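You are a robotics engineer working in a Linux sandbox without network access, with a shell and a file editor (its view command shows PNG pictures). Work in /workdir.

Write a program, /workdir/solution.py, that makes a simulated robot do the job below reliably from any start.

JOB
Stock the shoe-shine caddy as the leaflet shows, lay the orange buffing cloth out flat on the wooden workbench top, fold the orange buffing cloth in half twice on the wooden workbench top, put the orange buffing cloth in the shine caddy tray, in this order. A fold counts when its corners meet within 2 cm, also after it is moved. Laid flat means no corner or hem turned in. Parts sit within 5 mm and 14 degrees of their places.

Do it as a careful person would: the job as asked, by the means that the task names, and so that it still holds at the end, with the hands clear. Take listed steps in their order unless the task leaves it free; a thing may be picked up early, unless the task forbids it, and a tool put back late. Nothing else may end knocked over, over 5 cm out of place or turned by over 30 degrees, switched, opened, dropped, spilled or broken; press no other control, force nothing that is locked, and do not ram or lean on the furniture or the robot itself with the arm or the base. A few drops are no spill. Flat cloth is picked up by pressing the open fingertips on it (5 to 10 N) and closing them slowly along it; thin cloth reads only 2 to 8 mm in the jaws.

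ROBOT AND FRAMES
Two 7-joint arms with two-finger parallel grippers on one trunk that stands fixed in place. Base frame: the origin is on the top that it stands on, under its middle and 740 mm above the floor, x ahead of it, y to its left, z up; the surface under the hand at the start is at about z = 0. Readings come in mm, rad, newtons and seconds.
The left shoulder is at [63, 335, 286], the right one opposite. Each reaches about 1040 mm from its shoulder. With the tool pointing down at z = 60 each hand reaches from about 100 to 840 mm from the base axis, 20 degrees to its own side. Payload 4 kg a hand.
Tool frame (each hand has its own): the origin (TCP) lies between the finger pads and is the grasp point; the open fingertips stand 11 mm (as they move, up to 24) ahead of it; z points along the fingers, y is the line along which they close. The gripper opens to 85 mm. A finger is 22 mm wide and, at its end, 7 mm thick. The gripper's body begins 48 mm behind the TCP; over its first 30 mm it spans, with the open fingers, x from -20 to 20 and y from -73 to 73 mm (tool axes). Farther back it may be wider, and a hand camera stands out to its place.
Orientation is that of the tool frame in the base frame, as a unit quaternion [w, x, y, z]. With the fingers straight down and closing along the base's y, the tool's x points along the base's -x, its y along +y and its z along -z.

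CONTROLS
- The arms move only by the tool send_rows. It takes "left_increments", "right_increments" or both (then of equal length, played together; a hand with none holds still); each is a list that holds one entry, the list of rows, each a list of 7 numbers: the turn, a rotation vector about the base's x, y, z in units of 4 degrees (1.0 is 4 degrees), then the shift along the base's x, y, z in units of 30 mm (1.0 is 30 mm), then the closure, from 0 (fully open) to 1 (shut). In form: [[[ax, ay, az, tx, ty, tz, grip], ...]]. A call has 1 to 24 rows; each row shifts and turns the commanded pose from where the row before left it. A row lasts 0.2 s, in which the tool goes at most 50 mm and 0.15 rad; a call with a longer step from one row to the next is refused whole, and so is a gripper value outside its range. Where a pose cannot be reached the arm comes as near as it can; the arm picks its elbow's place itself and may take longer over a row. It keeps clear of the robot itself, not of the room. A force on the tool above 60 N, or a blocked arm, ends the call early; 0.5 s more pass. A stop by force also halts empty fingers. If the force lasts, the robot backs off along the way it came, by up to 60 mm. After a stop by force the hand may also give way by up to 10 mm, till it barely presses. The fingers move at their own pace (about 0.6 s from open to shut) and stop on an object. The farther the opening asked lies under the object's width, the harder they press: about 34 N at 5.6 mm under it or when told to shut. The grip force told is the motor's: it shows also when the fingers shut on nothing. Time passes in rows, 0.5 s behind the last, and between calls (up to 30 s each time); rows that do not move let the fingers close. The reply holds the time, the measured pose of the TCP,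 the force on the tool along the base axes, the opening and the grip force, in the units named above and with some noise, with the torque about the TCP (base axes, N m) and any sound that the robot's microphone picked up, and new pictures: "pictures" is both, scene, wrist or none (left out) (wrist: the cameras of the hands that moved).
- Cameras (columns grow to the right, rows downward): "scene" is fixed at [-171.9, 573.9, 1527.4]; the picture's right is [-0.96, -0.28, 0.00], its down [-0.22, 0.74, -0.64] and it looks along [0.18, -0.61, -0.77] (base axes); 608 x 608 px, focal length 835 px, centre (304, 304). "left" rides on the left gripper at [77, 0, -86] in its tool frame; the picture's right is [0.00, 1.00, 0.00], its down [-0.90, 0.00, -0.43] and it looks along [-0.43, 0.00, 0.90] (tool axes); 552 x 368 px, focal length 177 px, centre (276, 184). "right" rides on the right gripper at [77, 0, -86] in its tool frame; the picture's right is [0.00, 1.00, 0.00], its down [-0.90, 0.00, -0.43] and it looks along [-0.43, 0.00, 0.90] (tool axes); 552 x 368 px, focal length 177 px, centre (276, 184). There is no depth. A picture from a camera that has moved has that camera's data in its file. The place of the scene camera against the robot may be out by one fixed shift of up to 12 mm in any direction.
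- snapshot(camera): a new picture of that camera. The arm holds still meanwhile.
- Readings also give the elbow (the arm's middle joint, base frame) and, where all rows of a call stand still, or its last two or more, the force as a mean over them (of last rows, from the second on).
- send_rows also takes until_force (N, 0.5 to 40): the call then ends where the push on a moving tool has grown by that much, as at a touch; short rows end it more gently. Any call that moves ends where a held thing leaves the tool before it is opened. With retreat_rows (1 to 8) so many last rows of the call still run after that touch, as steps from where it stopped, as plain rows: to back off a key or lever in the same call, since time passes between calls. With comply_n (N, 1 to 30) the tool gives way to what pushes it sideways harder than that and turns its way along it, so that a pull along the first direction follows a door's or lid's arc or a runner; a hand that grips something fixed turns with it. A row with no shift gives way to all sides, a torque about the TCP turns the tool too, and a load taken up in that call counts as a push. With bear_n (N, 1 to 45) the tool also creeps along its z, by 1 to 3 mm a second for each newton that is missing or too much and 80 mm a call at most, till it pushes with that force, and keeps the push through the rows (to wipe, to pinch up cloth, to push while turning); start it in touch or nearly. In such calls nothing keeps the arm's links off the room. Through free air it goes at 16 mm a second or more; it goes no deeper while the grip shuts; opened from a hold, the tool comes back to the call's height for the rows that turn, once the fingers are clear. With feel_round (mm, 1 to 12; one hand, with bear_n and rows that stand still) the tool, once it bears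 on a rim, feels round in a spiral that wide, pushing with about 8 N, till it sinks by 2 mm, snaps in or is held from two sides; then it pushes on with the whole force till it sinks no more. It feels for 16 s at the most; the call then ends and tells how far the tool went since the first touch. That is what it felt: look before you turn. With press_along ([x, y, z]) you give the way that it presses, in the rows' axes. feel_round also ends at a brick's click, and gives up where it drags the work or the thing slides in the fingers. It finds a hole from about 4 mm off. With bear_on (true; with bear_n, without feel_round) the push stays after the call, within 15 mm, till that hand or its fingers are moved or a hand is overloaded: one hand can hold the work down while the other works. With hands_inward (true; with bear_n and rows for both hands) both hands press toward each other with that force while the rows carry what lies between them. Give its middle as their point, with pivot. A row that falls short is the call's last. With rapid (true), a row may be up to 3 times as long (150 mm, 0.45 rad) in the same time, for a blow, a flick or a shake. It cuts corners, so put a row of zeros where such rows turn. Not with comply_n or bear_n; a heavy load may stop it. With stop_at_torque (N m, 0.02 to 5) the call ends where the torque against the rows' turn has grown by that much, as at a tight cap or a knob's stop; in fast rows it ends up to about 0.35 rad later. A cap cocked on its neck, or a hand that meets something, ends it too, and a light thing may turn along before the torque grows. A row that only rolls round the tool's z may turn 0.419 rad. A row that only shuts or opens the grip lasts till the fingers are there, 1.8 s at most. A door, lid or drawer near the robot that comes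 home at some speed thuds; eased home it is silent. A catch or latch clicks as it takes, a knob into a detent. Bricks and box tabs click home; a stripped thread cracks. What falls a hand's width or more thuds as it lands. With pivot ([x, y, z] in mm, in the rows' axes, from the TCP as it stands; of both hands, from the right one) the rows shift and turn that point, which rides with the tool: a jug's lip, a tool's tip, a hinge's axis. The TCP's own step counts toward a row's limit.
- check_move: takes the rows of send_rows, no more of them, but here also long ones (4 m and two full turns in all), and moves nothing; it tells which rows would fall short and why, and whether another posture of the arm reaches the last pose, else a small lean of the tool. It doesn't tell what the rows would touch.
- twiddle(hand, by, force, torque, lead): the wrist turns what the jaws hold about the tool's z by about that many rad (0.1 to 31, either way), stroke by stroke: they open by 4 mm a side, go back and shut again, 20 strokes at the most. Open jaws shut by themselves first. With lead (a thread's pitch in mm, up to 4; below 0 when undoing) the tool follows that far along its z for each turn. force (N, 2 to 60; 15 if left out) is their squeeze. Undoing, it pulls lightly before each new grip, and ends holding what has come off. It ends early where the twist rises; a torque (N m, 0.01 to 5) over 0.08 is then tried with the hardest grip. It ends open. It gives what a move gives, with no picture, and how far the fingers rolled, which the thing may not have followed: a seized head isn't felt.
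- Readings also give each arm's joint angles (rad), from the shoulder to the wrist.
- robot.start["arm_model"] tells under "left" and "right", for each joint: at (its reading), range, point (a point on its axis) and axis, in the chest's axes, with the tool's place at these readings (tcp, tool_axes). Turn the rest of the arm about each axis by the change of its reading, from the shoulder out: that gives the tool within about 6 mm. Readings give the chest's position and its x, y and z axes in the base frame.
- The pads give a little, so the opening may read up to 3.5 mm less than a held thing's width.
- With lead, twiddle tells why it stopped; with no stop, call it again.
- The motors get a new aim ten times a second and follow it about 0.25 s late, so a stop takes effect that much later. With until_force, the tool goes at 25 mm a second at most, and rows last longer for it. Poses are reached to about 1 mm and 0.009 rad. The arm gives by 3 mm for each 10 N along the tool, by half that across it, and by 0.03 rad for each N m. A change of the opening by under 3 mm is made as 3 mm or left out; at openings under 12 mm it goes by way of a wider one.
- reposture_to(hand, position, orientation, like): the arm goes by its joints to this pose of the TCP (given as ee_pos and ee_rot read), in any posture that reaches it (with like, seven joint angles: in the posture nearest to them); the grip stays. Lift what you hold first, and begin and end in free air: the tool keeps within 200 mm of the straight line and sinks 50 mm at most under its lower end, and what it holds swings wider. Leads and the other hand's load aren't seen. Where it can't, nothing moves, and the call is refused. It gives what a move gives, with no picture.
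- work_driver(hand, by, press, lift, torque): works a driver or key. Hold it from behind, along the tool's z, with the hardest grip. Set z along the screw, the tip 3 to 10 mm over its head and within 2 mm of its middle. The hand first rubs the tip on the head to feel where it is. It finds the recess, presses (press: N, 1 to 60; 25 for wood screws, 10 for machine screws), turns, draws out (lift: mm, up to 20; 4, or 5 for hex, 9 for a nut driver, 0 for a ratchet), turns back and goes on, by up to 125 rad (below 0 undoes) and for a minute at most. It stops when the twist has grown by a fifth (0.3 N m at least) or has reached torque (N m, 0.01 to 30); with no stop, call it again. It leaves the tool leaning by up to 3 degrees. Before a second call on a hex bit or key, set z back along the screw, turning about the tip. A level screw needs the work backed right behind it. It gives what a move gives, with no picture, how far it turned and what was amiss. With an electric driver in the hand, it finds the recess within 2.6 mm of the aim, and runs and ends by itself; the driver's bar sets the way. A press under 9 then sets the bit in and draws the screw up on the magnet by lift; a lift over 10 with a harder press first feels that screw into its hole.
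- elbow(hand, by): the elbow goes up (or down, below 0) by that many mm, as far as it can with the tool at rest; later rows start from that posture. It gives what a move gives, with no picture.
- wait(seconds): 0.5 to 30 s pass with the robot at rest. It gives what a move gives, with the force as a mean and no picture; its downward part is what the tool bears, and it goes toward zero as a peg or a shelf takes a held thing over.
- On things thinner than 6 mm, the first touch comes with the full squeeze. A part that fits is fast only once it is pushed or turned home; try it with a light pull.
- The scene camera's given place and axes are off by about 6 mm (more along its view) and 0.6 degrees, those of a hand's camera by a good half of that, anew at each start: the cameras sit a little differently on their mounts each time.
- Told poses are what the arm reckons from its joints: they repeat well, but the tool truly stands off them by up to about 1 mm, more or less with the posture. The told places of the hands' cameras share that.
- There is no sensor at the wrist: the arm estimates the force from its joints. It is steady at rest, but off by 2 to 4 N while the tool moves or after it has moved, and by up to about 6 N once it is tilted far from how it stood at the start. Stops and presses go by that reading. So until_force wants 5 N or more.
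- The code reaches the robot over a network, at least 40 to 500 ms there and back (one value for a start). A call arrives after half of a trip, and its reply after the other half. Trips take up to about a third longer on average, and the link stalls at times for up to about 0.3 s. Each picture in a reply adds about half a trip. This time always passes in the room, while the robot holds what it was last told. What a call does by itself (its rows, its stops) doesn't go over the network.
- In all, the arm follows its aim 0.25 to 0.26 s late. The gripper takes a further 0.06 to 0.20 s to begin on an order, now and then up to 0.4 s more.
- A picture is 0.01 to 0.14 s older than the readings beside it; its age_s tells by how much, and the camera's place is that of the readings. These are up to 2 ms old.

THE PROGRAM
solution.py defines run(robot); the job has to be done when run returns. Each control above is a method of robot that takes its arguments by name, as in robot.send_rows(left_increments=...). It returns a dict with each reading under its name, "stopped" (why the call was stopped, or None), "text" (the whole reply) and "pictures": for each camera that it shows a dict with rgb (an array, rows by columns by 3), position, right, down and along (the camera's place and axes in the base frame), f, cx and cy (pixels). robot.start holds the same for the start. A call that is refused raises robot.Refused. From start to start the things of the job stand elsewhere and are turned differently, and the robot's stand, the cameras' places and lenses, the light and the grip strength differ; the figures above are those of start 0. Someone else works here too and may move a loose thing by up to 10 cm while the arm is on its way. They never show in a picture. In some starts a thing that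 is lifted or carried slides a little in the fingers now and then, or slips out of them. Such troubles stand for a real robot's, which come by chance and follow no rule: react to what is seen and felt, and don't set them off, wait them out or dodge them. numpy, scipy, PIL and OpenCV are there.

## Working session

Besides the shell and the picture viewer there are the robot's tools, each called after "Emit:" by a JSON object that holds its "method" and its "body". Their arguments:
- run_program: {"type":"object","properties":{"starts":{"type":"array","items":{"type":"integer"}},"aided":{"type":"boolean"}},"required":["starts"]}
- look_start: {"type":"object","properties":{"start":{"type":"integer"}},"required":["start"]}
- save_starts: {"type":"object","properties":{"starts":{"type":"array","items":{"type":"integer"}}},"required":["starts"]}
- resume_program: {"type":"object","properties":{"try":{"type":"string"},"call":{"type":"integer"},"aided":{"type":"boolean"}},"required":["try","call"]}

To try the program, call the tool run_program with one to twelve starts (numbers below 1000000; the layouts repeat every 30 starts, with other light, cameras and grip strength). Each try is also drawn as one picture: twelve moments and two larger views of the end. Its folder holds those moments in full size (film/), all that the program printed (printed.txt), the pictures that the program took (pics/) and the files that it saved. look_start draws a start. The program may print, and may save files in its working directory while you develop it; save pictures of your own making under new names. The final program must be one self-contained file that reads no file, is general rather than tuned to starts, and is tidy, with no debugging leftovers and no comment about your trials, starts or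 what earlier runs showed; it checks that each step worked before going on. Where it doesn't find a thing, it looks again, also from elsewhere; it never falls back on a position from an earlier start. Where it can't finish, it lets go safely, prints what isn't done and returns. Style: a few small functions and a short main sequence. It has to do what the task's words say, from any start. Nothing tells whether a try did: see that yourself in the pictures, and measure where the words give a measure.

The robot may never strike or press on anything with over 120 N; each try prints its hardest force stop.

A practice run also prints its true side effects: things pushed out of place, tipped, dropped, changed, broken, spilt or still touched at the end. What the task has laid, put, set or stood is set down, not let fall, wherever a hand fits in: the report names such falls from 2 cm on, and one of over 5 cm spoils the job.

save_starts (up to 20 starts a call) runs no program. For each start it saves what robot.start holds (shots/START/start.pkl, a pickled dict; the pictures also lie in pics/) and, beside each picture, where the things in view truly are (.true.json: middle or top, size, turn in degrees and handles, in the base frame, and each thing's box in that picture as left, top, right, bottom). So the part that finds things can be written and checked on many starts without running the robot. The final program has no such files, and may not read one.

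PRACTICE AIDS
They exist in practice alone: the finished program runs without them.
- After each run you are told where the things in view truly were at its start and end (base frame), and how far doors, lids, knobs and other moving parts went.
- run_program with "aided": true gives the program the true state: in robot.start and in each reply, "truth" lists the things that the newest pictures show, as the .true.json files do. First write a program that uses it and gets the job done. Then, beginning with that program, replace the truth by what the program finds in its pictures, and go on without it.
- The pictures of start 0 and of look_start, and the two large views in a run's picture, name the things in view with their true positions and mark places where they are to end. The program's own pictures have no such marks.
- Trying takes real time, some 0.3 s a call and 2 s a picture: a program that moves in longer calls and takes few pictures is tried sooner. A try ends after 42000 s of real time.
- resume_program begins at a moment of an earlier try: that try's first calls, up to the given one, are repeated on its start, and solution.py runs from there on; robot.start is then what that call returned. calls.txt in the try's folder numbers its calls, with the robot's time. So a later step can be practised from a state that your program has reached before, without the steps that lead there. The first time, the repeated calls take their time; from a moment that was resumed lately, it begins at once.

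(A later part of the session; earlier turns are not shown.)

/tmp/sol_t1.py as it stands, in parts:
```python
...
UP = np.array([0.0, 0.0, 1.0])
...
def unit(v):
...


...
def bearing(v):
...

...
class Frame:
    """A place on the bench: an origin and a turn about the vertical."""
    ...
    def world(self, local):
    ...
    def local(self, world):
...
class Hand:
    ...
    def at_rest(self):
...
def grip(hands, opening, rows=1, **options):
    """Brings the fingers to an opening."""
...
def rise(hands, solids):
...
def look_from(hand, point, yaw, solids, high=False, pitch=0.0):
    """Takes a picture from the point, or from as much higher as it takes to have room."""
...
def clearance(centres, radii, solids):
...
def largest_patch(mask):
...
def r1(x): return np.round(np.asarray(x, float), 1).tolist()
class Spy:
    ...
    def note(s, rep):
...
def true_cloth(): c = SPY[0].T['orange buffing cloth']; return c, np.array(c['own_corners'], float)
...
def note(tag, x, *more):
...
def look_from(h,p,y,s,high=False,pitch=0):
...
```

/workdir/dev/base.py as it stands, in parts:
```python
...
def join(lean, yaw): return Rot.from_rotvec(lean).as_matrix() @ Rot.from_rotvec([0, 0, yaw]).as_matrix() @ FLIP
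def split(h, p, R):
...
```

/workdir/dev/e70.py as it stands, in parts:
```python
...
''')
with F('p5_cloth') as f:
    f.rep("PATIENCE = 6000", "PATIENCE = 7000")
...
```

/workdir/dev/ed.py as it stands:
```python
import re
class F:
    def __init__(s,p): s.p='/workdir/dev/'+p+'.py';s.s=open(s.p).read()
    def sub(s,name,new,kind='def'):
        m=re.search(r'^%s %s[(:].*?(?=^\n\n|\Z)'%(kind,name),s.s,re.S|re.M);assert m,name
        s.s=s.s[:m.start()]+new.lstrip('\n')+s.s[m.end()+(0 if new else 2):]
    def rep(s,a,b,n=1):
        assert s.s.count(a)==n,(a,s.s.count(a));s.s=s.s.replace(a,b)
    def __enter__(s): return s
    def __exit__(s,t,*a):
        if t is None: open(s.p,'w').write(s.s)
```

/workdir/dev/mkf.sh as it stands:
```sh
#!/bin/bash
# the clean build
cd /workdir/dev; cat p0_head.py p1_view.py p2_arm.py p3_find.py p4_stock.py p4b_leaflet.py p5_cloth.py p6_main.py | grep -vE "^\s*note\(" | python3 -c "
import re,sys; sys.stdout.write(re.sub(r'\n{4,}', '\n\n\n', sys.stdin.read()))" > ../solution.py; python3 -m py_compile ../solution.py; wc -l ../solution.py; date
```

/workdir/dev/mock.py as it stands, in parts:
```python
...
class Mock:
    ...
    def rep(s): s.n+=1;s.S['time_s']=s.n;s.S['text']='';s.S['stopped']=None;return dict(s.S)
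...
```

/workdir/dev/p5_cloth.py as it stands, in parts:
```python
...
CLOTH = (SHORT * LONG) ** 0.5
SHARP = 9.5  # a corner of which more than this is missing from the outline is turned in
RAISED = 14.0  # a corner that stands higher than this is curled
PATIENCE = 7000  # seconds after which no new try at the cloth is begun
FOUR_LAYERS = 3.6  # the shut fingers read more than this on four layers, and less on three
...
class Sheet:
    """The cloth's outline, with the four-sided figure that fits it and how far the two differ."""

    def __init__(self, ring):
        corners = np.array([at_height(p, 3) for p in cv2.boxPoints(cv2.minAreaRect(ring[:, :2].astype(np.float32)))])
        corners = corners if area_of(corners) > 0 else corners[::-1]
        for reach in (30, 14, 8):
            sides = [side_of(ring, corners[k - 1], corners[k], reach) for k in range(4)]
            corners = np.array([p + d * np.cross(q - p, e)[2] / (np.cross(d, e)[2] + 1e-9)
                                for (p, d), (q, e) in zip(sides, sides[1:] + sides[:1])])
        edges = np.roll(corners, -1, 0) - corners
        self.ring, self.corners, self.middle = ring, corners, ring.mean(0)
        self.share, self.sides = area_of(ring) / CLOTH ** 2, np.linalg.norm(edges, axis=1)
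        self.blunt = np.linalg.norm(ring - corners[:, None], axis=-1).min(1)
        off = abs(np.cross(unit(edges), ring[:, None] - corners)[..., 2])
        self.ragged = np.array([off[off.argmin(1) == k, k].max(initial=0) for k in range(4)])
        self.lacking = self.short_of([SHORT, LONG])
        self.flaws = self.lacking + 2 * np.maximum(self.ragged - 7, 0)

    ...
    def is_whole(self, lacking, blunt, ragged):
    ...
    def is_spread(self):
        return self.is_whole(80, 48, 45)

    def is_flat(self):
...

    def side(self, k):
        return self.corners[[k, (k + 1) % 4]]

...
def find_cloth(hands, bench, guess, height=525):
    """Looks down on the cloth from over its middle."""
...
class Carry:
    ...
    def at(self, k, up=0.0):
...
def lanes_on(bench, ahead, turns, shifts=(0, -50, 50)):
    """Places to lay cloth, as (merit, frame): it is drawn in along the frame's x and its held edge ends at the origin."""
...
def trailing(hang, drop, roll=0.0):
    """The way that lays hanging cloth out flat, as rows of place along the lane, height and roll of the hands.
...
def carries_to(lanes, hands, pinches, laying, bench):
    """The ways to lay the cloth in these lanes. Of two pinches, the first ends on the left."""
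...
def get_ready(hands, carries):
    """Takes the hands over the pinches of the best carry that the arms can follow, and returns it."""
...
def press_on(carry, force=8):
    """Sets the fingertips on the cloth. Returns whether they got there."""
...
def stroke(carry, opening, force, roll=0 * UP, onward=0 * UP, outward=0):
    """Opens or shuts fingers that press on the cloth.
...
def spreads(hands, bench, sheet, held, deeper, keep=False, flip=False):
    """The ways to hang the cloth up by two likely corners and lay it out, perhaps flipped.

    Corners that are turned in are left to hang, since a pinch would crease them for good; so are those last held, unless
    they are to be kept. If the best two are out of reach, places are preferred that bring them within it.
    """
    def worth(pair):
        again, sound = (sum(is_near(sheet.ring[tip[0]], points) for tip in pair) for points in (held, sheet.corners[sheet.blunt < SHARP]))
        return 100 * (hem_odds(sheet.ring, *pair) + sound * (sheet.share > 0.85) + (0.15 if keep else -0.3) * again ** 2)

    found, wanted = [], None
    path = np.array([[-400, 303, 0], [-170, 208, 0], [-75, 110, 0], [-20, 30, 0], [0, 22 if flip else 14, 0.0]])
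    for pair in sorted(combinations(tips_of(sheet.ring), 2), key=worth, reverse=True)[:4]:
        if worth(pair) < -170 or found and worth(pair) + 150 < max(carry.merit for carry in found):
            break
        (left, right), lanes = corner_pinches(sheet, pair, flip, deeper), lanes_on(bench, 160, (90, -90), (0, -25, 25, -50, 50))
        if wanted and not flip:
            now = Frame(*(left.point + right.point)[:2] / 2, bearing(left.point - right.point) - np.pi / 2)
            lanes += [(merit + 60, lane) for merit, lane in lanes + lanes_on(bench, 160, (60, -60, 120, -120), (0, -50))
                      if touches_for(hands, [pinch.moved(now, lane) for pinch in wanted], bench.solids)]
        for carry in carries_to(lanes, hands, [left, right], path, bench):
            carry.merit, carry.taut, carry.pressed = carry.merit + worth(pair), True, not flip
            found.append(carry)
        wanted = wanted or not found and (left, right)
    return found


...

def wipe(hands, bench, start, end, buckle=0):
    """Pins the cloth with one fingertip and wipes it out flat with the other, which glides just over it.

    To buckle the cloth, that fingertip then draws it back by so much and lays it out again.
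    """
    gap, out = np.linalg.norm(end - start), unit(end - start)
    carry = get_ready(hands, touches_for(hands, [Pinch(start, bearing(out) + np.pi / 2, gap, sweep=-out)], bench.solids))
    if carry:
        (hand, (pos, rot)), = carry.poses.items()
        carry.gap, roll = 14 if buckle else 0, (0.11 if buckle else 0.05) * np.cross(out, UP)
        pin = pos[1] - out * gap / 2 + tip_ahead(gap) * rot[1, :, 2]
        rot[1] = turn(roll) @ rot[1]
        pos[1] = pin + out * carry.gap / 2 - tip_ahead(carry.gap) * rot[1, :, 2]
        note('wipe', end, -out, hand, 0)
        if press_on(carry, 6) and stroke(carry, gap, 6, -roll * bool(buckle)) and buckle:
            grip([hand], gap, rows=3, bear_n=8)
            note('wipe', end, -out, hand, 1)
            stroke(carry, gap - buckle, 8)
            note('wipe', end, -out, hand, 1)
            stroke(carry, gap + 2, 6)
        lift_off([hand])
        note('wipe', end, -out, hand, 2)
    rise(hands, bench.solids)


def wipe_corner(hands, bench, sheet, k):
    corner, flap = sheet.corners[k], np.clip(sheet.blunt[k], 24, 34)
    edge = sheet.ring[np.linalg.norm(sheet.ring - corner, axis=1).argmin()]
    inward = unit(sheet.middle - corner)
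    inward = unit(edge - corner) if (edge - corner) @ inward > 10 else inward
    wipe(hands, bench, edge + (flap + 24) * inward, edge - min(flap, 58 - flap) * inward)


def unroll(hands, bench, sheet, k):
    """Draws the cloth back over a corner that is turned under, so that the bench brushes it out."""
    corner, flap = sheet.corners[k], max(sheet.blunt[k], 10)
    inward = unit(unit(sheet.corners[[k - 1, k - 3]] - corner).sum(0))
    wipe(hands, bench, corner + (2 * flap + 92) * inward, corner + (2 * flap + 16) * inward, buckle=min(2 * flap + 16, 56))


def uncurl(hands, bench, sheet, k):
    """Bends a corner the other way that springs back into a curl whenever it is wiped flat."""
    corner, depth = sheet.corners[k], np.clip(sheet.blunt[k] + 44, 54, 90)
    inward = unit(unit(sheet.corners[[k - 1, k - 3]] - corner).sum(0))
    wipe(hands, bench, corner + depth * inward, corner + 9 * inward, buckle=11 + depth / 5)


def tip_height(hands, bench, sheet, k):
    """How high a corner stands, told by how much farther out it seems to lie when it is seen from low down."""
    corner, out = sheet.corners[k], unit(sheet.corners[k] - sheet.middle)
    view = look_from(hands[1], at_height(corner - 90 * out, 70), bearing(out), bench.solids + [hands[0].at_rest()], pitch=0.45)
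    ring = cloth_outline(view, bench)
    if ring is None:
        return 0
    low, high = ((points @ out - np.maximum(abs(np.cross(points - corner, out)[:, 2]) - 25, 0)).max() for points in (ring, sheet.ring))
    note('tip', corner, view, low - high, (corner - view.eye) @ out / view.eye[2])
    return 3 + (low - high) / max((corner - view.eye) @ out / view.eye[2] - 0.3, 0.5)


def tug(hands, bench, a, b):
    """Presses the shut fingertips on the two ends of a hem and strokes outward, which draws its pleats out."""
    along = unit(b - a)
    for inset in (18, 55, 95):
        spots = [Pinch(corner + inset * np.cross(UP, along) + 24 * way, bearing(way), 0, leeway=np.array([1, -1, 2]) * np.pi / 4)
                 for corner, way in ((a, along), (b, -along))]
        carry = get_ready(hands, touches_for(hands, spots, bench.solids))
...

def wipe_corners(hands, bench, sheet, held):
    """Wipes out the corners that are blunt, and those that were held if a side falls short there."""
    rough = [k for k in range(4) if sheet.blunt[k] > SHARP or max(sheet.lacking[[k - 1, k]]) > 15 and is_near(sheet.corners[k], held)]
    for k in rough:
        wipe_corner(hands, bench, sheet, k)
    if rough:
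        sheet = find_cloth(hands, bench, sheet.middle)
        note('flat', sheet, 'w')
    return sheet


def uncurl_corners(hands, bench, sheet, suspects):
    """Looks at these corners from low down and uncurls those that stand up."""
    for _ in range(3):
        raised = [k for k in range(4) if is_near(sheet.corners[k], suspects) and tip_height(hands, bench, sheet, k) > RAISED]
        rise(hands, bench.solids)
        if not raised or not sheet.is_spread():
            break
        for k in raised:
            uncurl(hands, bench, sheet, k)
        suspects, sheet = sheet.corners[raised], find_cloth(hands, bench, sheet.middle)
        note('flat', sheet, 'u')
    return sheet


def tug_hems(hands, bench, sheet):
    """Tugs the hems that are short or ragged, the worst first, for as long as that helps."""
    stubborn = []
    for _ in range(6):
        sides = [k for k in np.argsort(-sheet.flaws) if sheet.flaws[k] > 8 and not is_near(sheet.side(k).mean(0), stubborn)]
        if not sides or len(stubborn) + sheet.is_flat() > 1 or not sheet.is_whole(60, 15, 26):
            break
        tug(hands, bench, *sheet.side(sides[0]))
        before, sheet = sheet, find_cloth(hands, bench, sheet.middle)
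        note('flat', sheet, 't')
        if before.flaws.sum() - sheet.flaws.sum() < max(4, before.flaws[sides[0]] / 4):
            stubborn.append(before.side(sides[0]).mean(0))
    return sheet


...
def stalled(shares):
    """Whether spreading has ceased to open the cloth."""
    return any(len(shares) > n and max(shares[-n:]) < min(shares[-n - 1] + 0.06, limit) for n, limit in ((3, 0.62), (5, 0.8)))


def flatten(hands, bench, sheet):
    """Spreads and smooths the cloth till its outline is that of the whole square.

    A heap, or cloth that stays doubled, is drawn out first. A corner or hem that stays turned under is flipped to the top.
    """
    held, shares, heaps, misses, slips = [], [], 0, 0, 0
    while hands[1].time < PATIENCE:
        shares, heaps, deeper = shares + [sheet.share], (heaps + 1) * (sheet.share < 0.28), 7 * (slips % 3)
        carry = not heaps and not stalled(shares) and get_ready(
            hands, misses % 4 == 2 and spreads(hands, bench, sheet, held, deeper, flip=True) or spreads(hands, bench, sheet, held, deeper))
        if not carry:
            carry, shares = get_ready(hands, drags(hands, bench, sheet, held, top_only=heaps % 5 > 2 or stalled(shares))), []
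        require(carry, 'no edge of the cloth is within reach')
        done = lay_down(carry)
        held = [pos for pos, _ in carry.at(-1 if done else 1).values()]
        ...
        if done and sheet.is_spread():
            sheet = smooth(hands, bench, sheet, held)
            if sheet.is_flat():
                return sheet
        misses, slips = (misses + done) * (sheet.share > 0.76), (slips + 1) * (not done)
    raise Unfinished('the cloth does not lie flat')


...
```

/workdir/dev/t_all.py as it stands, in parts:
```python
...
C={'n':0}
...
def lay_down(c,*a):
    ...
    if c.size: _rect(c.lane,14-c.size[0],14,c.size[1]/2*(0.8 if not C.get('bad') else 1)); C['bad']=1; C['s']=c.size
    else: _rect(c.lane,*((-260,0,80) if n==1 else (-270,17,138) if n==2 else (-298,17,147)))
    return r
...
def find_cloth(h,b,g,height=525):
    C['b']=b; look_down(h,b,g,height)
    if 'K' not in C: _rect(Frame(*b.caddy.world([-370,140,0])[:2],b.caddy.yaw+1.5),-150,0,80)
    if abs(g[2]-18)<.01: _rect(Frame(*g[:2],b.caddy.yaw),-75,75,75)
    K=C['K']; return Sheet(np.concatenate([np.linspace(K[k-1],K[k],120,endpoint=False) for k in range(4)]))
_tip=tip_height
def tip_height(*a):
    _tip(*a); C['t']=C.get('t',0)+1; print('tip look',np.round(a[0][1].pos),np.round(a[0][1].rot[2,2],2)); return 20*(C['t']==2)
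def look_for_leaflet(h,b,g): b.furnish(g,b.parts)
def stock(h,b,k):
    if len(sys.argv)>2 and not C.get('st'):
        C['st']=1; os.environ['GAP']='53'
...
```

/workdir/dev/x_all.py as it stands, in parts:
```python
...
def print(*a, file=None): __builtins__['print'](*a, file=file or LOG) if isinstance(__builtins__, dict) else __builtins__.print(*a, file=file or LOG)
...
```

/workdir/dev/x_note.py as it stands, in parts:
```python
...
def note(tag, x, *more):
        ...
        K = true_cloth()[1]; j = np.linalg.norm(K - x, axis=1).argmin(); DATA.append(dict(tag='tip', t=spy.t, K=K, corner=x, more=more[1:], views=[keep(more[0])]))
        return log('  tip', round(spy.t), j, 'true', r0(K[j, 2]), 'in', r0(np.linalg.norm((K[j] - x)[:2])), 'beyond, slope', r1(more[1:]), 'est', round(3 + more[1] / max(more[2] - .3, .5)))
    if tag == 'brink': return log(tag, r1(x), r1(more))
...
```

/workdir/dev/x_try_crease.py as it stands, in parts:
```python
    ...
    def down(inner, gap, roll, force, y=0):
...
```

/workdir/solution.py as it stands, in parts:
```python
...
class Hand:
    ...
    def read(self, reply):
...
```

```bash
cd /workdir/dev; cat > e71.py <<'E'
from ed import F
with F('p5_cloth') as f:
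    f.rep("SHARP = 9.5 ", "SHARP = 10.5 ")
    f.rep("PATIENCE = 7000", "PATIENCE = 9000")
    f.rep('''    """The cloth's outline, with the four-sided figure that fits it and how far the two differ."""

    def __init__(self, ring):''', '''    """The cloth's outline, with the four-sided figure that fits it and how far the two differ.

    If it was seen there before, its corners keep their order and their heights.
    """

    def __init__(self, ring, before=None):''')
    f.rep('''        edges = np.roll(corners, -1, 0) - corners
''', '''        if before:
            corners = np.roll(corners, -np.linalg.norm(corners - before.corners[0], axis=1).argmin(), 0)
        edges, self.heights = np.roll(corners, -1, 0) - corners, before.heights if before else np.zeros(4)
''')
    f.rep("return self.is_whole(80, 48, 45)", "return self.share > 0.85 and self.is_whole(55, 38, 38)")
    f.rep('''        if press_on(carry, 6) and stroke(carry, gap, 6, -roll * bool(buckle)) and buckle:
            grip(''', '''        if press_on(carry, 6) and stroke(carry, gap, 6, -roll / 2):
            stroke(carry, gap, 6, -roll / 2)
            grip(''')
    f.rep("14 if buckle else 0, (0.11 if buckle else 0.05) * np.cross(out, UP)", "14, 0.11 * np.cross(out, UP)")
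    f.rep("def wipe(hands, bench, start, end, buckle=0):", "def wipe(hands, bench, start, end, buckle):")
    f.rep("    To buckle the cloth, that fingertip then draws it back by so much and lays it out again.", "    That fingertip then buckles the cloth by drawing it back so far, and lays it out again.")
    for n in ('wipe_corner', 'wipe_corners'): f.sub(n, '')
    f.rep('''    def side(self, k):
''', '''    def inside(self, k, depth):
        """The point so far within a corner."""
        return self.corners[k] + depth * unit(unit(self.corners[[k - 1, k - 3]] - self.corners[k]).sum(0))

    def side(self, k):
''')
    f.sub('unroll', '''
def unroll(hands, bench, sheet, k):
    """Draws the cloth back over a corner that is turned under, so that the bench brushes it out."""
    depth = 2 * sheet.blunt[k] + 16
    wipe(hands, bench, sheet.inside(k, depth + 76), sheet.inside(k, depth), min(depth, 56))
''')
    f.sub('uncurl', '''
def uncurl(hands, bench, sheet, k):
    """Wipes out a corner that stands up, and bends it the other way so that it does not spring back."""
    depth = np.clip(sheet.blunt[k] + 44, 54, 90)
    wipe(hands, bench, sheet.inside(k, depth), sheet.inside(k, 9), 11 + depth / 5)
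''')
    f.sub('tip_height', '''
def tip_height(hands, bench, sheet, k):
    """How high a corner stands, told by how much farther out it seems to lie when it is seen from low down.

    A broad end is no corner, but cloth that has rolled over it.
    """
    frame = Frame(*sheet.corners[k, :2], bearing(sheet.corners[k] - sheet.middle))
    view = look_from(hands[1], frame.world([-90, 0, 70]), frame.yaw, bench.solids + [hands[0].at_rest()], pitch=0.45)
    strip = frame.world([[(x, y, 3) for y in range(-25, 26)] for x in range(-70, 70)])
    red, yellow, light, _ = cv2.split(view.at((view.tones - bench.wood) * view.free[..., None], strip))
    orange = red - 0.3 * yellow
    widths = largest_patch((orange > 0.4 * np.median(orange[:20])) & (light > np.median(light[:20]) - 0.55)).sum(1)
    last, (x, y, _), eye = np.flatnonzero(widths).max(initial=0), frame.local(sheet.ring).T, frame.local(view.eye)
    seeming, true = last - 70, (x - np.maximum(abs(y) - 25, 0)).max()
    height = eye[2] * (seeming - true) / (seeming - eye[0])
    note('tip', sheet.corners[k], view, height, widths[last - 12])
    return height if widths[last - 12] < 12 + height else 0
''')
    f.sub('uncurl_corners', '''
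def look_again(hands, bench, sheet):
    return Sheet(find_cloth(hands, bench, sheet.middle).ring, sheet)


def tend_corners(hands, bench, sheet, suspects):
    """Looks at these corners from low down, uncurls those that stand up and unrolls those that are turned under."""
    tucked = sheet.blunt > SHARP
    for limit in (RAISED - 4, RAISED - 2, RAISED, RAISED, np.inf):
        sheet.heights[suspects] = [tip_height(hands, bench, sheet, k) for k in suspects]
        rise(hands, bench.solids)
        suspects, tucked = [k for k in suspects if sheet.heights[k] > limit or tucked[k]], [False] * 4
        for k in suspects:
            (uncurl if sheet.heights[k] > limit else unroll)(hands, bench, sheet, k)
        sheet = look_again(hands, bench, sheet) if suspects else sheet
        note('tend', sheet, suspects, limit)
        if not suspects or not sheet.is_spread():
            break
    return sheet
''')
    f.rep("before, sheet = sheet, find_cloth(hands, bench, sheet.middle)", "before, sheet = sheet, look_again(hands, bench, sheet)")
    f.sub('smooth', '''
def smooth(hands, bench, sheet):
    """Sees to the corners and the hems of a cloth that lies nearly flat; once more if little is left to do."""
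    sheet = tug_hems(hands, bench, tend_corners(hands, bench, sheet, np.arange(4)))
    if sheet.is_whole(22, 18, 16) and not sheet.is_flat():
        sheet = tug_hems(hands, bench, tend_corners(hands, bench, sheet, np.flatnonzero(sheet.blunt > SHARP)))
    return sheet
''')
    f.rep("((3, 0.62), (5, 0.8))", "((3, 0.62), (5, 0.8), (8, 0.85))")
    f.rep('''        carry = not heaps and not stalled(shares) and get_ready(
            hands, misses % 4 == 2 and spreads(hands, bench, sheet, held, deeper, flip=True) or spreads(hands, bench, sheet, held, deeper))
''', '''        carry = not heaps and not stalled(shares) and get_ready(hands, (
            misses > 1 and spreads(hands, bench, sheet, held, deeper, keep=True, flip=True)
            or spreads(hands, bench, sheet, held, deeper, keep=misses % 2)))
''')
    f.rep('''            sheet = smooth(hands, bench, sheet, held)
            if sheet.is_flat():
                return sheet
        misses, slips = (misses + done) * (sheet.share > 0.76), (slips + 1) * (not done)
''', '''            sheet = smooth(hands, bench, sheet)
            if sheet.is_flat() and sheet.heights.max() < RAISED:
                return sheet
        misses, slips = (misses + done) * (carry.pressed and sheet.share > 0.83 and not sheet.is_flat()), (slips + 1) * (not done)
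''')
    f.rep('''            lanes += [(merit + 60, lane) for merit, lane in lanes + lanes_on(bench, 160, (60, -60, 120, -120), (0, -50))
''', '''            slanted = [(merit, lane) for merit, lane in lanes_on(bench, 160, (60, -60, 120, -120), (0, -50))
                       if clearance(lane.world([[45, -165, 5], [45, 165, 5]]), 0, bench.solids) > 0]
            lanes += [(merit + 60, lane) for merit, lane in lanes + slanted
''')
with F('x_note') as f:
    f.rep("""'beyond, slope', r1(more[1:]), 'est', round(3 + more[1] / max(more[2] - .3, .5)))""", """'est, width', r1(more[1:]))
    if tag == 'tend':
        if not more[0]: return
        K = true_cloth()[1]; tag, more = 'flat', [''.join('nu'[int(x.heights[k] > more[1])] + str(np.linalg.norm(K - x.corners[k], axis=1).argmin()) for k in more[0])]""")
E
python3 e71.py; grep -n "is_spread\|is_near" p*.py; cat lint.py; cat mock.py | head -60; cat us.py
```

```text
p5_cloth.py:100:    def is_spread(self):
p5_cloth.py:429:        again, sound = (sum(is_near(sheet.ring[tip[0]], points) for tip in pair) for points in (held, sheet.corners[sheet.blunt < SHARP]))
p5_cloth.py:541:def is_near(point, others):
p5_cloth.py:560:        if not suspects or not sheet.is_spread():
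p5_cloth.py:569:        sides = [k for k in np.argsort(-sheet.flaws) if sheet.flaws[k] > 8 and not is_near(sheet.side(k).mean(0), stubborn)]
p5_cloth.py:612:        if done and sheet.is_spread():
import ast,re,builtins
s=open('/workdir/solution.py').read(); t=ast.parse(s)
for n in ast.walk(t):
    if isinstance(n,(ast.FunctionDef,ast.ClassDef)) and len(re.findall(r'\b'+n.name+r'\b',s))<2 and n.name!='run': print('unused',n.name)
    if isinstance(n,ast.FunctionDef):
        st={x.id for x in ast.walk(n) if isinstance(x,ast.Name) and isinstance(x.ctx,ast.Store)}|{a.arg for a in n.args.args}; ld={x.id for x in ast.walk(n) if isinstance(x,ast.Name) and isinstance(x.ctx,ast.Load)}
        if st-ld-{'_','self'}: print(n.name,st-ld-{'_','self'})
top={x.id for n in t.body if isinstance(n,ast.Assign) for x in ast.walk(n) if isinstance(x,ast.Name) and isinstance(x.ctx,ast.Store)}|{a.asname or a.name for n in t.body if isinstance(n,(ast.Import,ast.ImportFrom)) for a in n.names}
print('unused top',[k for k in top if len(re.findall(r'\b'+k+r'\b',s))<2])
known=top|set(dir(builtins))|{x.id for x in ast.walk(t) if isinstance(x,ast.Name) and isinstance(x.ctx,ast.Store)}|{x.arg for x in ast.walk(t) if isinstance(x,ast.arg)}|{n.name for n in ast.walk(t) if isinstance(n,(ast.FunctionDef,ast.ClassDef,ast.ExceptHandler))}
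print('unknown',{x.id for x in ast.walk(t) if isinstance(x,ast.Name)}-known, 'longest',max(map(len,s.split('\n'))))
# smoke test: kinematic robot, pictures = stored picture warped over the bench plane
import sys,os,pickle,runpy,time,numpy as np,cv2
from scipy.spatial.transform import Rotation as Rot
sys.path.insert(0,'/workdir/dev');from rect import load
class Mock:
    class Refused(Exception):pass
    def __init__(s,n):
        s.start=pickle.load(open(f'/workdir/shots/{n}/start.pkl','rb'));s.D,s.T=load(n);s.start['truth']=list(s.T.values());s.S=dict(s.start);s.n=0
        s.cam={}
        for h in('left','right'):
            P=s.start['pictures'][h];R=s.rot(h);s.cam[h]={k:R.T@(P[k]-(np.array(s.S[h+'_ee_pos']) if k=='position' else 0)) for k in('position','right','down','along')}
    def rot(s,h): return Rot.from_quat(np.roll(s.S[h+'_ee_rot'],-1)).as_matrix()
    def rep(s): s.n+=1;s.S['time_s']=s.n;s.S['text']='';s.S['stopped']=None;return dict(s.S)
    def send_rows(s,**k):
        for h in('left','right'):
            if h+'_increments' not in k: continue
            rows=k[h+'_increments'][0];assert 1<=len(rows)<=24
            import json;json.dumps(k)
            for r in rows:
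                r=np.array(r);assert np.linalg.norm(r[3:6])*30<=50*(3 if k.get('rapid') else 1) and np.radians(np.linalg.norm(r[:3])*4)<=.15*(3 if k.get('rapid') else 1) and 0<=r[6]<=1,r
                s.S[h+'_ee_pos']=list(s.S[h+'_ee_pos']+r[3:6]*30);s.S[h+'_ee_rot']=list(np.roll(Rot.from_matrix(Rot.from_rotvec(np.radians(r[:3]*4)).as_matrix()@s.rot(h)).as_quat(),1))
                s.S[h+'_finger_gap']=max(85*(1-r[6]),float(os.environ.get('GAP',4)))
        return s.rep()
    def reposture_to(s,hand,position,orientation,like):
        import json;json.dumps([position,orientation,like])
        s.S[hand+'_ee_pos']=position;s.S[hand+'_ee_rot']=orientation;s.S[hand+'_joint angles']=like;return s.rep()
    def elbow(s,hand,by): return s.rep()
    def wait(s,seconds): return s.rep()
    def check_move(s,**k): return {'text':'','stopped':None}
    def snapshot(s,camera):
        R=s.rot(camera);P=dict(s.start['pictures'][camera])
        for k,v in s.cam[camera].items(): P[k]=R@v+(np.array(s.S[camera+'_ee_pos']) if k=='position' else 0)
        d=min((d for d in s.D if d['side']==camera),key=lambda d:np.linalg.norm(d['pic']['position']-P['position']))['pic']
        I,J=np.meshgrid(np.arange(552),np.arange(368));ray=((I-275.5)/P['f'])[...,None]*P['right']+((J-183.5)/P['f'])[...,None]*P['down']+P['along']
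        X=P['position']+ray*(-P['position'][2]/np.minimum(ray[...,2:],-1e-3))-d['position'];w=np.maximum(X@d['along'],1)
        P['rgb']=cv2.remap(d['rgb'],(275.5+d['f']*(X@d['right'])/w).astype('f4'),(183.5+d['f']*(X@d['down'])/w).astype('f4'),1,borderMode=cv2.BORDER_REPLICATE)
        return {'pictures':{camera:P},'text':'taken','stopped':None,'truth':list(s.T.values())}
os.makedirs('/tmp/mock',exist_ok=True);os.chdir('/tmp/mock');t=time.time()
m=Mock(int(sys.argv[1]));runpy.run_path('/workdir/solution.py')['run'](m);print('calls',m.n,'cpu',round(time.time()-t))
# us.py RUN [starts]: action sequences of an un-aided run: action share/lacking/blunt
from lib import *
import re
for f in sorted(glob.glob(f'/tmp/un_{sys.argv[1]}_*.pkl')):
    n=f[:-4].split('_')[-1]
    if sys.argv[2:] and n not in sys.argv[2:]: continue
    out=[]
    for i,e in enumerate(pickle.load(open(f,'rb'))):
        S=Sheet(e['ring']); runs=[len(x) for x in re.findall('c([se]+)',e['kinds'])]
        a=f'\n  [{i}]S' if runs and max(runs)>=15 else ''.join(map(str,runs))+':' if runs else '='
        if a=='=' and out: a=out.pop()[0]
        out.append((a,f'{100*S.share:.0f}'+(f'/{S.lacking.max():.0f}/{S.blunt.max():.0f}' if S.share>.75 else '')))
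    print(n,' '.join(a+b for a,b in out).replace('\n  ',''))
```

```bash
cd /workdir/dev; cat > e72.py <<'E'
from ed import F
with F('p5_cloth') as f:
    f.rep('''    """Lifts the cloth by the ends of a middle line and lays it down doubled. Returns the strip and the way its hems face."""
''', '''    """Lifts the cloth by the ends of a middle line and lays it down doubled. Returns the strip and the way its hems face.

    The half with the flatter corners goes underneath, since those end on the outside of the packet.
    """
''')
    f.rep('''        laying = trailing((sheet.sides[k] - 40) / 2 + 6, 12, roll)
        for carry in carries_to([(merit + 200 * roll, lane) for merit, lane in lanes], hands, pinches, laying, bench):
''', '''        for carry in carries_to(lanes, hands, pinches, trailing((sheet.sides[k] - 40) / 2 + 6, 12, roll), bench):
            carry.merit += 200 * roll - 4 * sheet.heights[[k, k - 1]].max(initial=5)
''')
E
python3 e72.py; bash mkf.sh; python3 lint.py; (python3 t_all.py 1 > /tmp/t1.txt 2>&1 &) ; python3 t_all.py 2 2>&1 | tail -12; sleep 5; tail -12 /tmp/t1.txt; nproc
```

```text
1932 ../solution.py
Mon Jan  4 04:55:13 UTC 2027
unused top []
unknown set() longest 155
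tip look [ 407. -201.   70.] -0.9
tip look [ 273. -108.   70.] -0.9
tip look [ 395. -227.   70.] -0.9
tip look [523. -96.  70.] -0.9
tip look [401.  23.  70.] -0.9
Beginning again, since the corners of the first fold do not meet.
tip look [ 273. -108.   70.] -0.9
tip look [ 395. -227.   70.] -0.9
tip look [523. -96.  70.] -0.9
tip look [401.  23.  70.] -0.9
The caddy is stocked, and the folded cloth lies in its tray.
calls 309 cpu 85
tip look [ 549. -282.   70.] -0.9
tip look [ 365. -292.   70.] -0.9
tip look [ 548. -292.   70.] -0.9
tip look [ 549. -121.   70.] -0.9
tip look [ 365. -121.   70.] -0.9
Beginning again, since the corners of the first fold do not meet.
tip look [ 365. -292.   70.] -0.9
tip look [ 548. -292.   70.] -0.9
tip look [ 549. -121.   70.] -0.9
tip look [ 365. -121.   70.] -0.9
The caddy is stocked, and the folded cloth lies in its tray.
calls 298 cpu 80
2
```

```bash
cd /workdir/dev; python3 - <<'E'
s=open('t_all.py').read()
s=s.replace("    K=C['K']; return Sheet(np.concatenate([np.linspace(K[k-1],K[k],120,endpoint=False) for k in range(4)]))",
"""    K=C['K']
    if C['n'] in (3,4): K=np.r_[[K[0]+18*unit(K[3]-K[0]),K[0]+18*unit(K[1]-K[0])],K[1:]]
    return Sheet(np.concatenate([np.linspace(K[k-1],K[k],int(np.linalg.norm(K[k]-K[k-1])/2),endpoint=False) for k in range(len(K))]))
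def _say(f):
    def g(*a,**k): r=f(*a,**k); print(f.__name__,k,len(r) if isinstance(r,list) else ''); return r
    return g
unroll,uncurl,tug,spreads,drags=map(_say,(unroll,uncurl,tug,spreads,drags))""").replace("-150,0,80)\n","-150,0,70)\n").replace("(-270,17,138) if n==2","(-240,17,138) if n==2")
open('t_all.py','w').write(s)
E
(python3 t_all.py 1 > /tmp/t1.txt 2>&1 &) ; python3 t_all.py 2 2>&1 | grep -v "tip look" | tr '\n' ';'; sleep 8; echo; grep -v "tip look" /tmp/t1.txt | tr '\n' ';'; sed -n '/^def wipe/,/^def fold_once/p' ../solution.py
```

```text
drags {'top_only': False} 163;spreads {'keep': np.int64(0)} 6;spreads {'keep': np.int64(0)} 3;uncurl {} ;unroll {} ;unroll {} ;spreads {'keep': np.int64(1)} 4;unroll {} ;unroll {} ;spreads {'keep': True, 'flip': True} 4;Beginning again, since the corners of the first fold do not meet.;spreads {'keep': 0} 6;The caddy is stocked, and the folded cloth lies in its tray.;calls 405 cpu 96;
drags {'top_only': False} 131;spreads {'keep': np.int64(0)} 8;spreads {'keep': np.int64(0)} 4;uncurl {} ;unroll {} ;unroll {} ;spreads {'keep': np.int64(1)} 4;unroll {} ;unroll {} ;spreads {'keep': True, 'flip': True} 5;Beginning again, since the corners of the first fold do not meet.;spreads {'keep': 0} 11;The caddy is stocked, and the folded cloth lies in its tray.;calls 386 cpu 84;def wipe(hands, bench, start, end, buckle):
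    """Pins the cloth with one fingertip and wipes it out flat with the other, which glides just over it.

    That fingertip then buckles the cloth by drawing it back so far, and lays it out again.
    """
    gap, out = np.linalg.norm(end - start), unit(end - start)
    carry = get_ready(hands, touches_for(hands, [Pinch(start, bearing(out) + np.pi / 2, gap, sweep=-out)], bench.solids))
    if carry:
        (hand, (pos, rot)), = carry.poses.items()
        carry.gap, roll = 14, 0.11 * np.cross(out, UP)
        pin = pos[1] - out * gap / 2 + tip_ahead(gap) * rot[1, :, 2]
        rot[1] = turn(roll) @ rot[1]
        pos[1] = pin + out * carry.gap / 2 - tip_ahead(carry.gap) * rot[1, :, 2]
        if press_on(carry, 6) and stroke(carry, gap, 6, -roll / 2):
            stroke(carry, gap, 6, -roll / 2)
            grip([hand], gap, rows=3, bear_n=8)
            stroke(carry, gap - buckle, 8)
            stroke(carry, gap + 2, 6)
        lift_off([hand])
    rise(hands, bench.solids)


def unroll(hands, bench, sheet, k):
    """Draws the cloth back over a corner that is turned under, so that the bench brushes it out."""
    depth = 2 * sheet.blunt[k] + 16
    wipe(hands, bench, sheet.inside(k, depth + 76), sheet.inside(k, depth), min(depth, 56))


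def uncurl(hands, bench, sheet, k):
    """Wipes out a corner that stands up, and bends it the other way so that it does not spring back."""
    depth = np.clip(sheet.blunt[k] + 44, 54, 90)
    wipe(hands, bench, sheet.inside(k, depth), sheet.inside(k, 9), 11 + depth / 5)


def tip_height(hands, bench, sheet, k):
    """How high a corner stands, told by how much farther out it seems to lie when it is seen from low down.

    A broad end is no corner, but cloth that has rolled over it.
    """
    frame = Frame(*sheet.corners[k, :2], bearing(sheet.corners[k] - sheet.middle))
    view = look_from(hands[1], frame.world([-90, 0, 70]), frame.yaw, bench.solids + [hands[0].at_rest()], pitch=0.45)
    strip = frame.world([[(x, y, 3) for y in range(-25, 26)] for x in range(-70, 70)])
    red, yellow, light, _ = cv2.split(view.at((view.tones - bench.wood) * view.free[..., None], strip))
    orange = red - 0.3 * yellow
    widths = largest_patch((orange > 0.4 * np.median(orange[:20])) & (light > np.median(light[:20]) - 0.55)).sum(1)
    last, (x, y, _), eye = np.flatnonzero(widths).max(initial=0), frame.local(sheet.ring).T, frame.local(view.eye)
    seeming, true = last - 70, (x - np.maximum(abs(y) - 25, 0)).max()
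    height = eye[2] * (seeming - true) / (seeming - eye[0])
    return height if widths[last - 12] < 12 + height else 0


def tug(hands, bench, a, b):
    """Presses the shut fingertips on the two ends of a hem and strokes outward, which draws its pleats out."""
    along = unit(b - a)
    for inset in (18, 55, 95):
        spots = [Pinch(corner + inset * np.cross(UP, along) + 24 * way, bearing(way), 0, leeway=np.array([1, -1, 2]) * np.pi / 4)
                 for corner, way in ((a, along), (b, -along))]
        carry = get_ready(hands, touches_for(hands, spots, bench.solids))
        if carry:
            break
    if carry and press_on(carry, 6):
        move({hand: (hand.pos - 16 * heading(spot.ridge), hand.rot) for hand, spot in zip(carry.poses, spots)}, step=3, bear_n=5)
        lift_off(hands)
    rise(hands, bench.solids)


def is_near(point, others):
    return any(np.linalg.norm(point - other) < 75 for other in others)


def look_again(hands, bench, sheet):
    return Sheet(find_cloth(hands, bench, sheet.middle).ring, sheet)


def tend_corners(hands, bench, sheet, suspects):
    """Looks at these corners from low down, uncurls those that stand up and unrolls those that are turned under."""
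    tucked = sheet.blunt > SHARP
    for limit in (RAISED - 4, RAISED - 2, RAISED, RAISED, np.inf):
        sheet.heights[suspects] = [tip_height(hands, bench, sheet, k) for k in suspects]
        rise(hands, bench.solids)
        suspects, tucked = [k for k in suspects if sheet.heights[k] > limit or tucked[k]], [False] * 4
        for k in suspects:
            (uncurl if sheet.heights[k] > limit else unroll)(hands, bench, sheet, k)
        sheet = look_again(hands, bench, sheet) if suspects else sheet
        if not suspects or not sheet.is_spread():
            break
    return sheet


def tug_hems(hands, bench, sheet):
    """Tugs the hems that are short or ragged, the worst first, for as long as that helps."""
    stubborn = []
    for _ in range(6):
        sides = [k for k in np.argsort(-sheet.flaws) if sheet.flaws[k] > 8 and not is_near(sheet.side(k).mean(0), stubborn)]
        if not sides or len(stubborn) + sheet.is_flat() > 1 or not sheet.is_whole(60, 15, 26):
            break
        tug(hands, bench, *sheet.side(sides[0]))
        before, sheet = sheet, look_again(hands, bench, sheet)
        if before.flaws.sum() - sheet.flaws.sum() < max(4, before.flaws[sides[0]] / 4):
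            stubborn.append(before.side(sides[0]).mean(0))
    return sheet


def smooth(hands, bench, sheet):
    """Sees to the corners and the hems of a cloth that lies nearly flat; once more if little is left to do."""
    sheet = tug_hems(hands, bench, tend_corners(hands, bench, sheet, np.arange(4)))
    if sheet.is_whole(22, 18, 16) and not sheet.is_flat():
        sheet = tug_hems(hands, bench, tend_corners(hands, bench, sheet, np.flatnonzero(sheet.blunt > SHARP)))
    return sheet


def stalled(shares):
    """Whether spreading has ceased to open the cloth."""
    return any(len(shares) > n and max(shares[-n:]) < min(shares[-n - 1] + 0.06, limit) for n, limit in ((3, 0.62), (5, 0.8), (8, 0.85)))


def flatten(hands, bench, sheet):
    """Spreads and smooths the cloth till its outline is that of the whole square.

    A heap, or cloth that stays doubled, is drawn out first. A corner or hem that stays turned under is flipped to the top.
    """
    held, shares, heaps, misses, slips = [], [], 0, 0, 0
    while hands[1].time < PATIENCE:
        shares, heaps, deeper = shares + [sheet.share], (heaps + 1) * (sheet.share < 0.28), 7 * (slips % 3)
        carry = not heaps and not stalled(shares) and get_ready(hands, (
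            misses > 1 and spreads(hands, bench, sheet, held, deeper, keep=True, flip=True)
            or spreads(hands, bench, sheet, held, deeper, keep=misses % 2)))
        if not carry:
            carry, shares = get_ready(hands, drags(hands, bench, sheet, held, top_only=heaps % 5 > 2 or stalled(shares))), []
        require(carry, 'no edge of the cloth is within reach')
        done = lay_down(carry)
        held = [pos for pos, _ in carry.at(-1 if done else 1).values()]
        rise(hands, bench.solids)
        sheet = find_cloth(hands, bench, carry.lane.world([-CLOTH / 2, 0, 0]) if done else sheet.middle)
        if done and sheet.is_spread():
            sheet = smooth(hands, bench, sheet)
            if sheet.is_flat() and sheet.heights.max() < RAISED:
                return sheet
        misses, slips = (misses + done) * (carry.pressed and sheet.share > 0.83 and not sheet.is_flat()), (slips + 1) * (not done)
    raise Unfinished('the cloth does not lie flat')


def fold_once(hands, bench, sheet):
```

```bash
cd /workdir; cp solution.py dev/clean071.py
```

```text
(no output)
```

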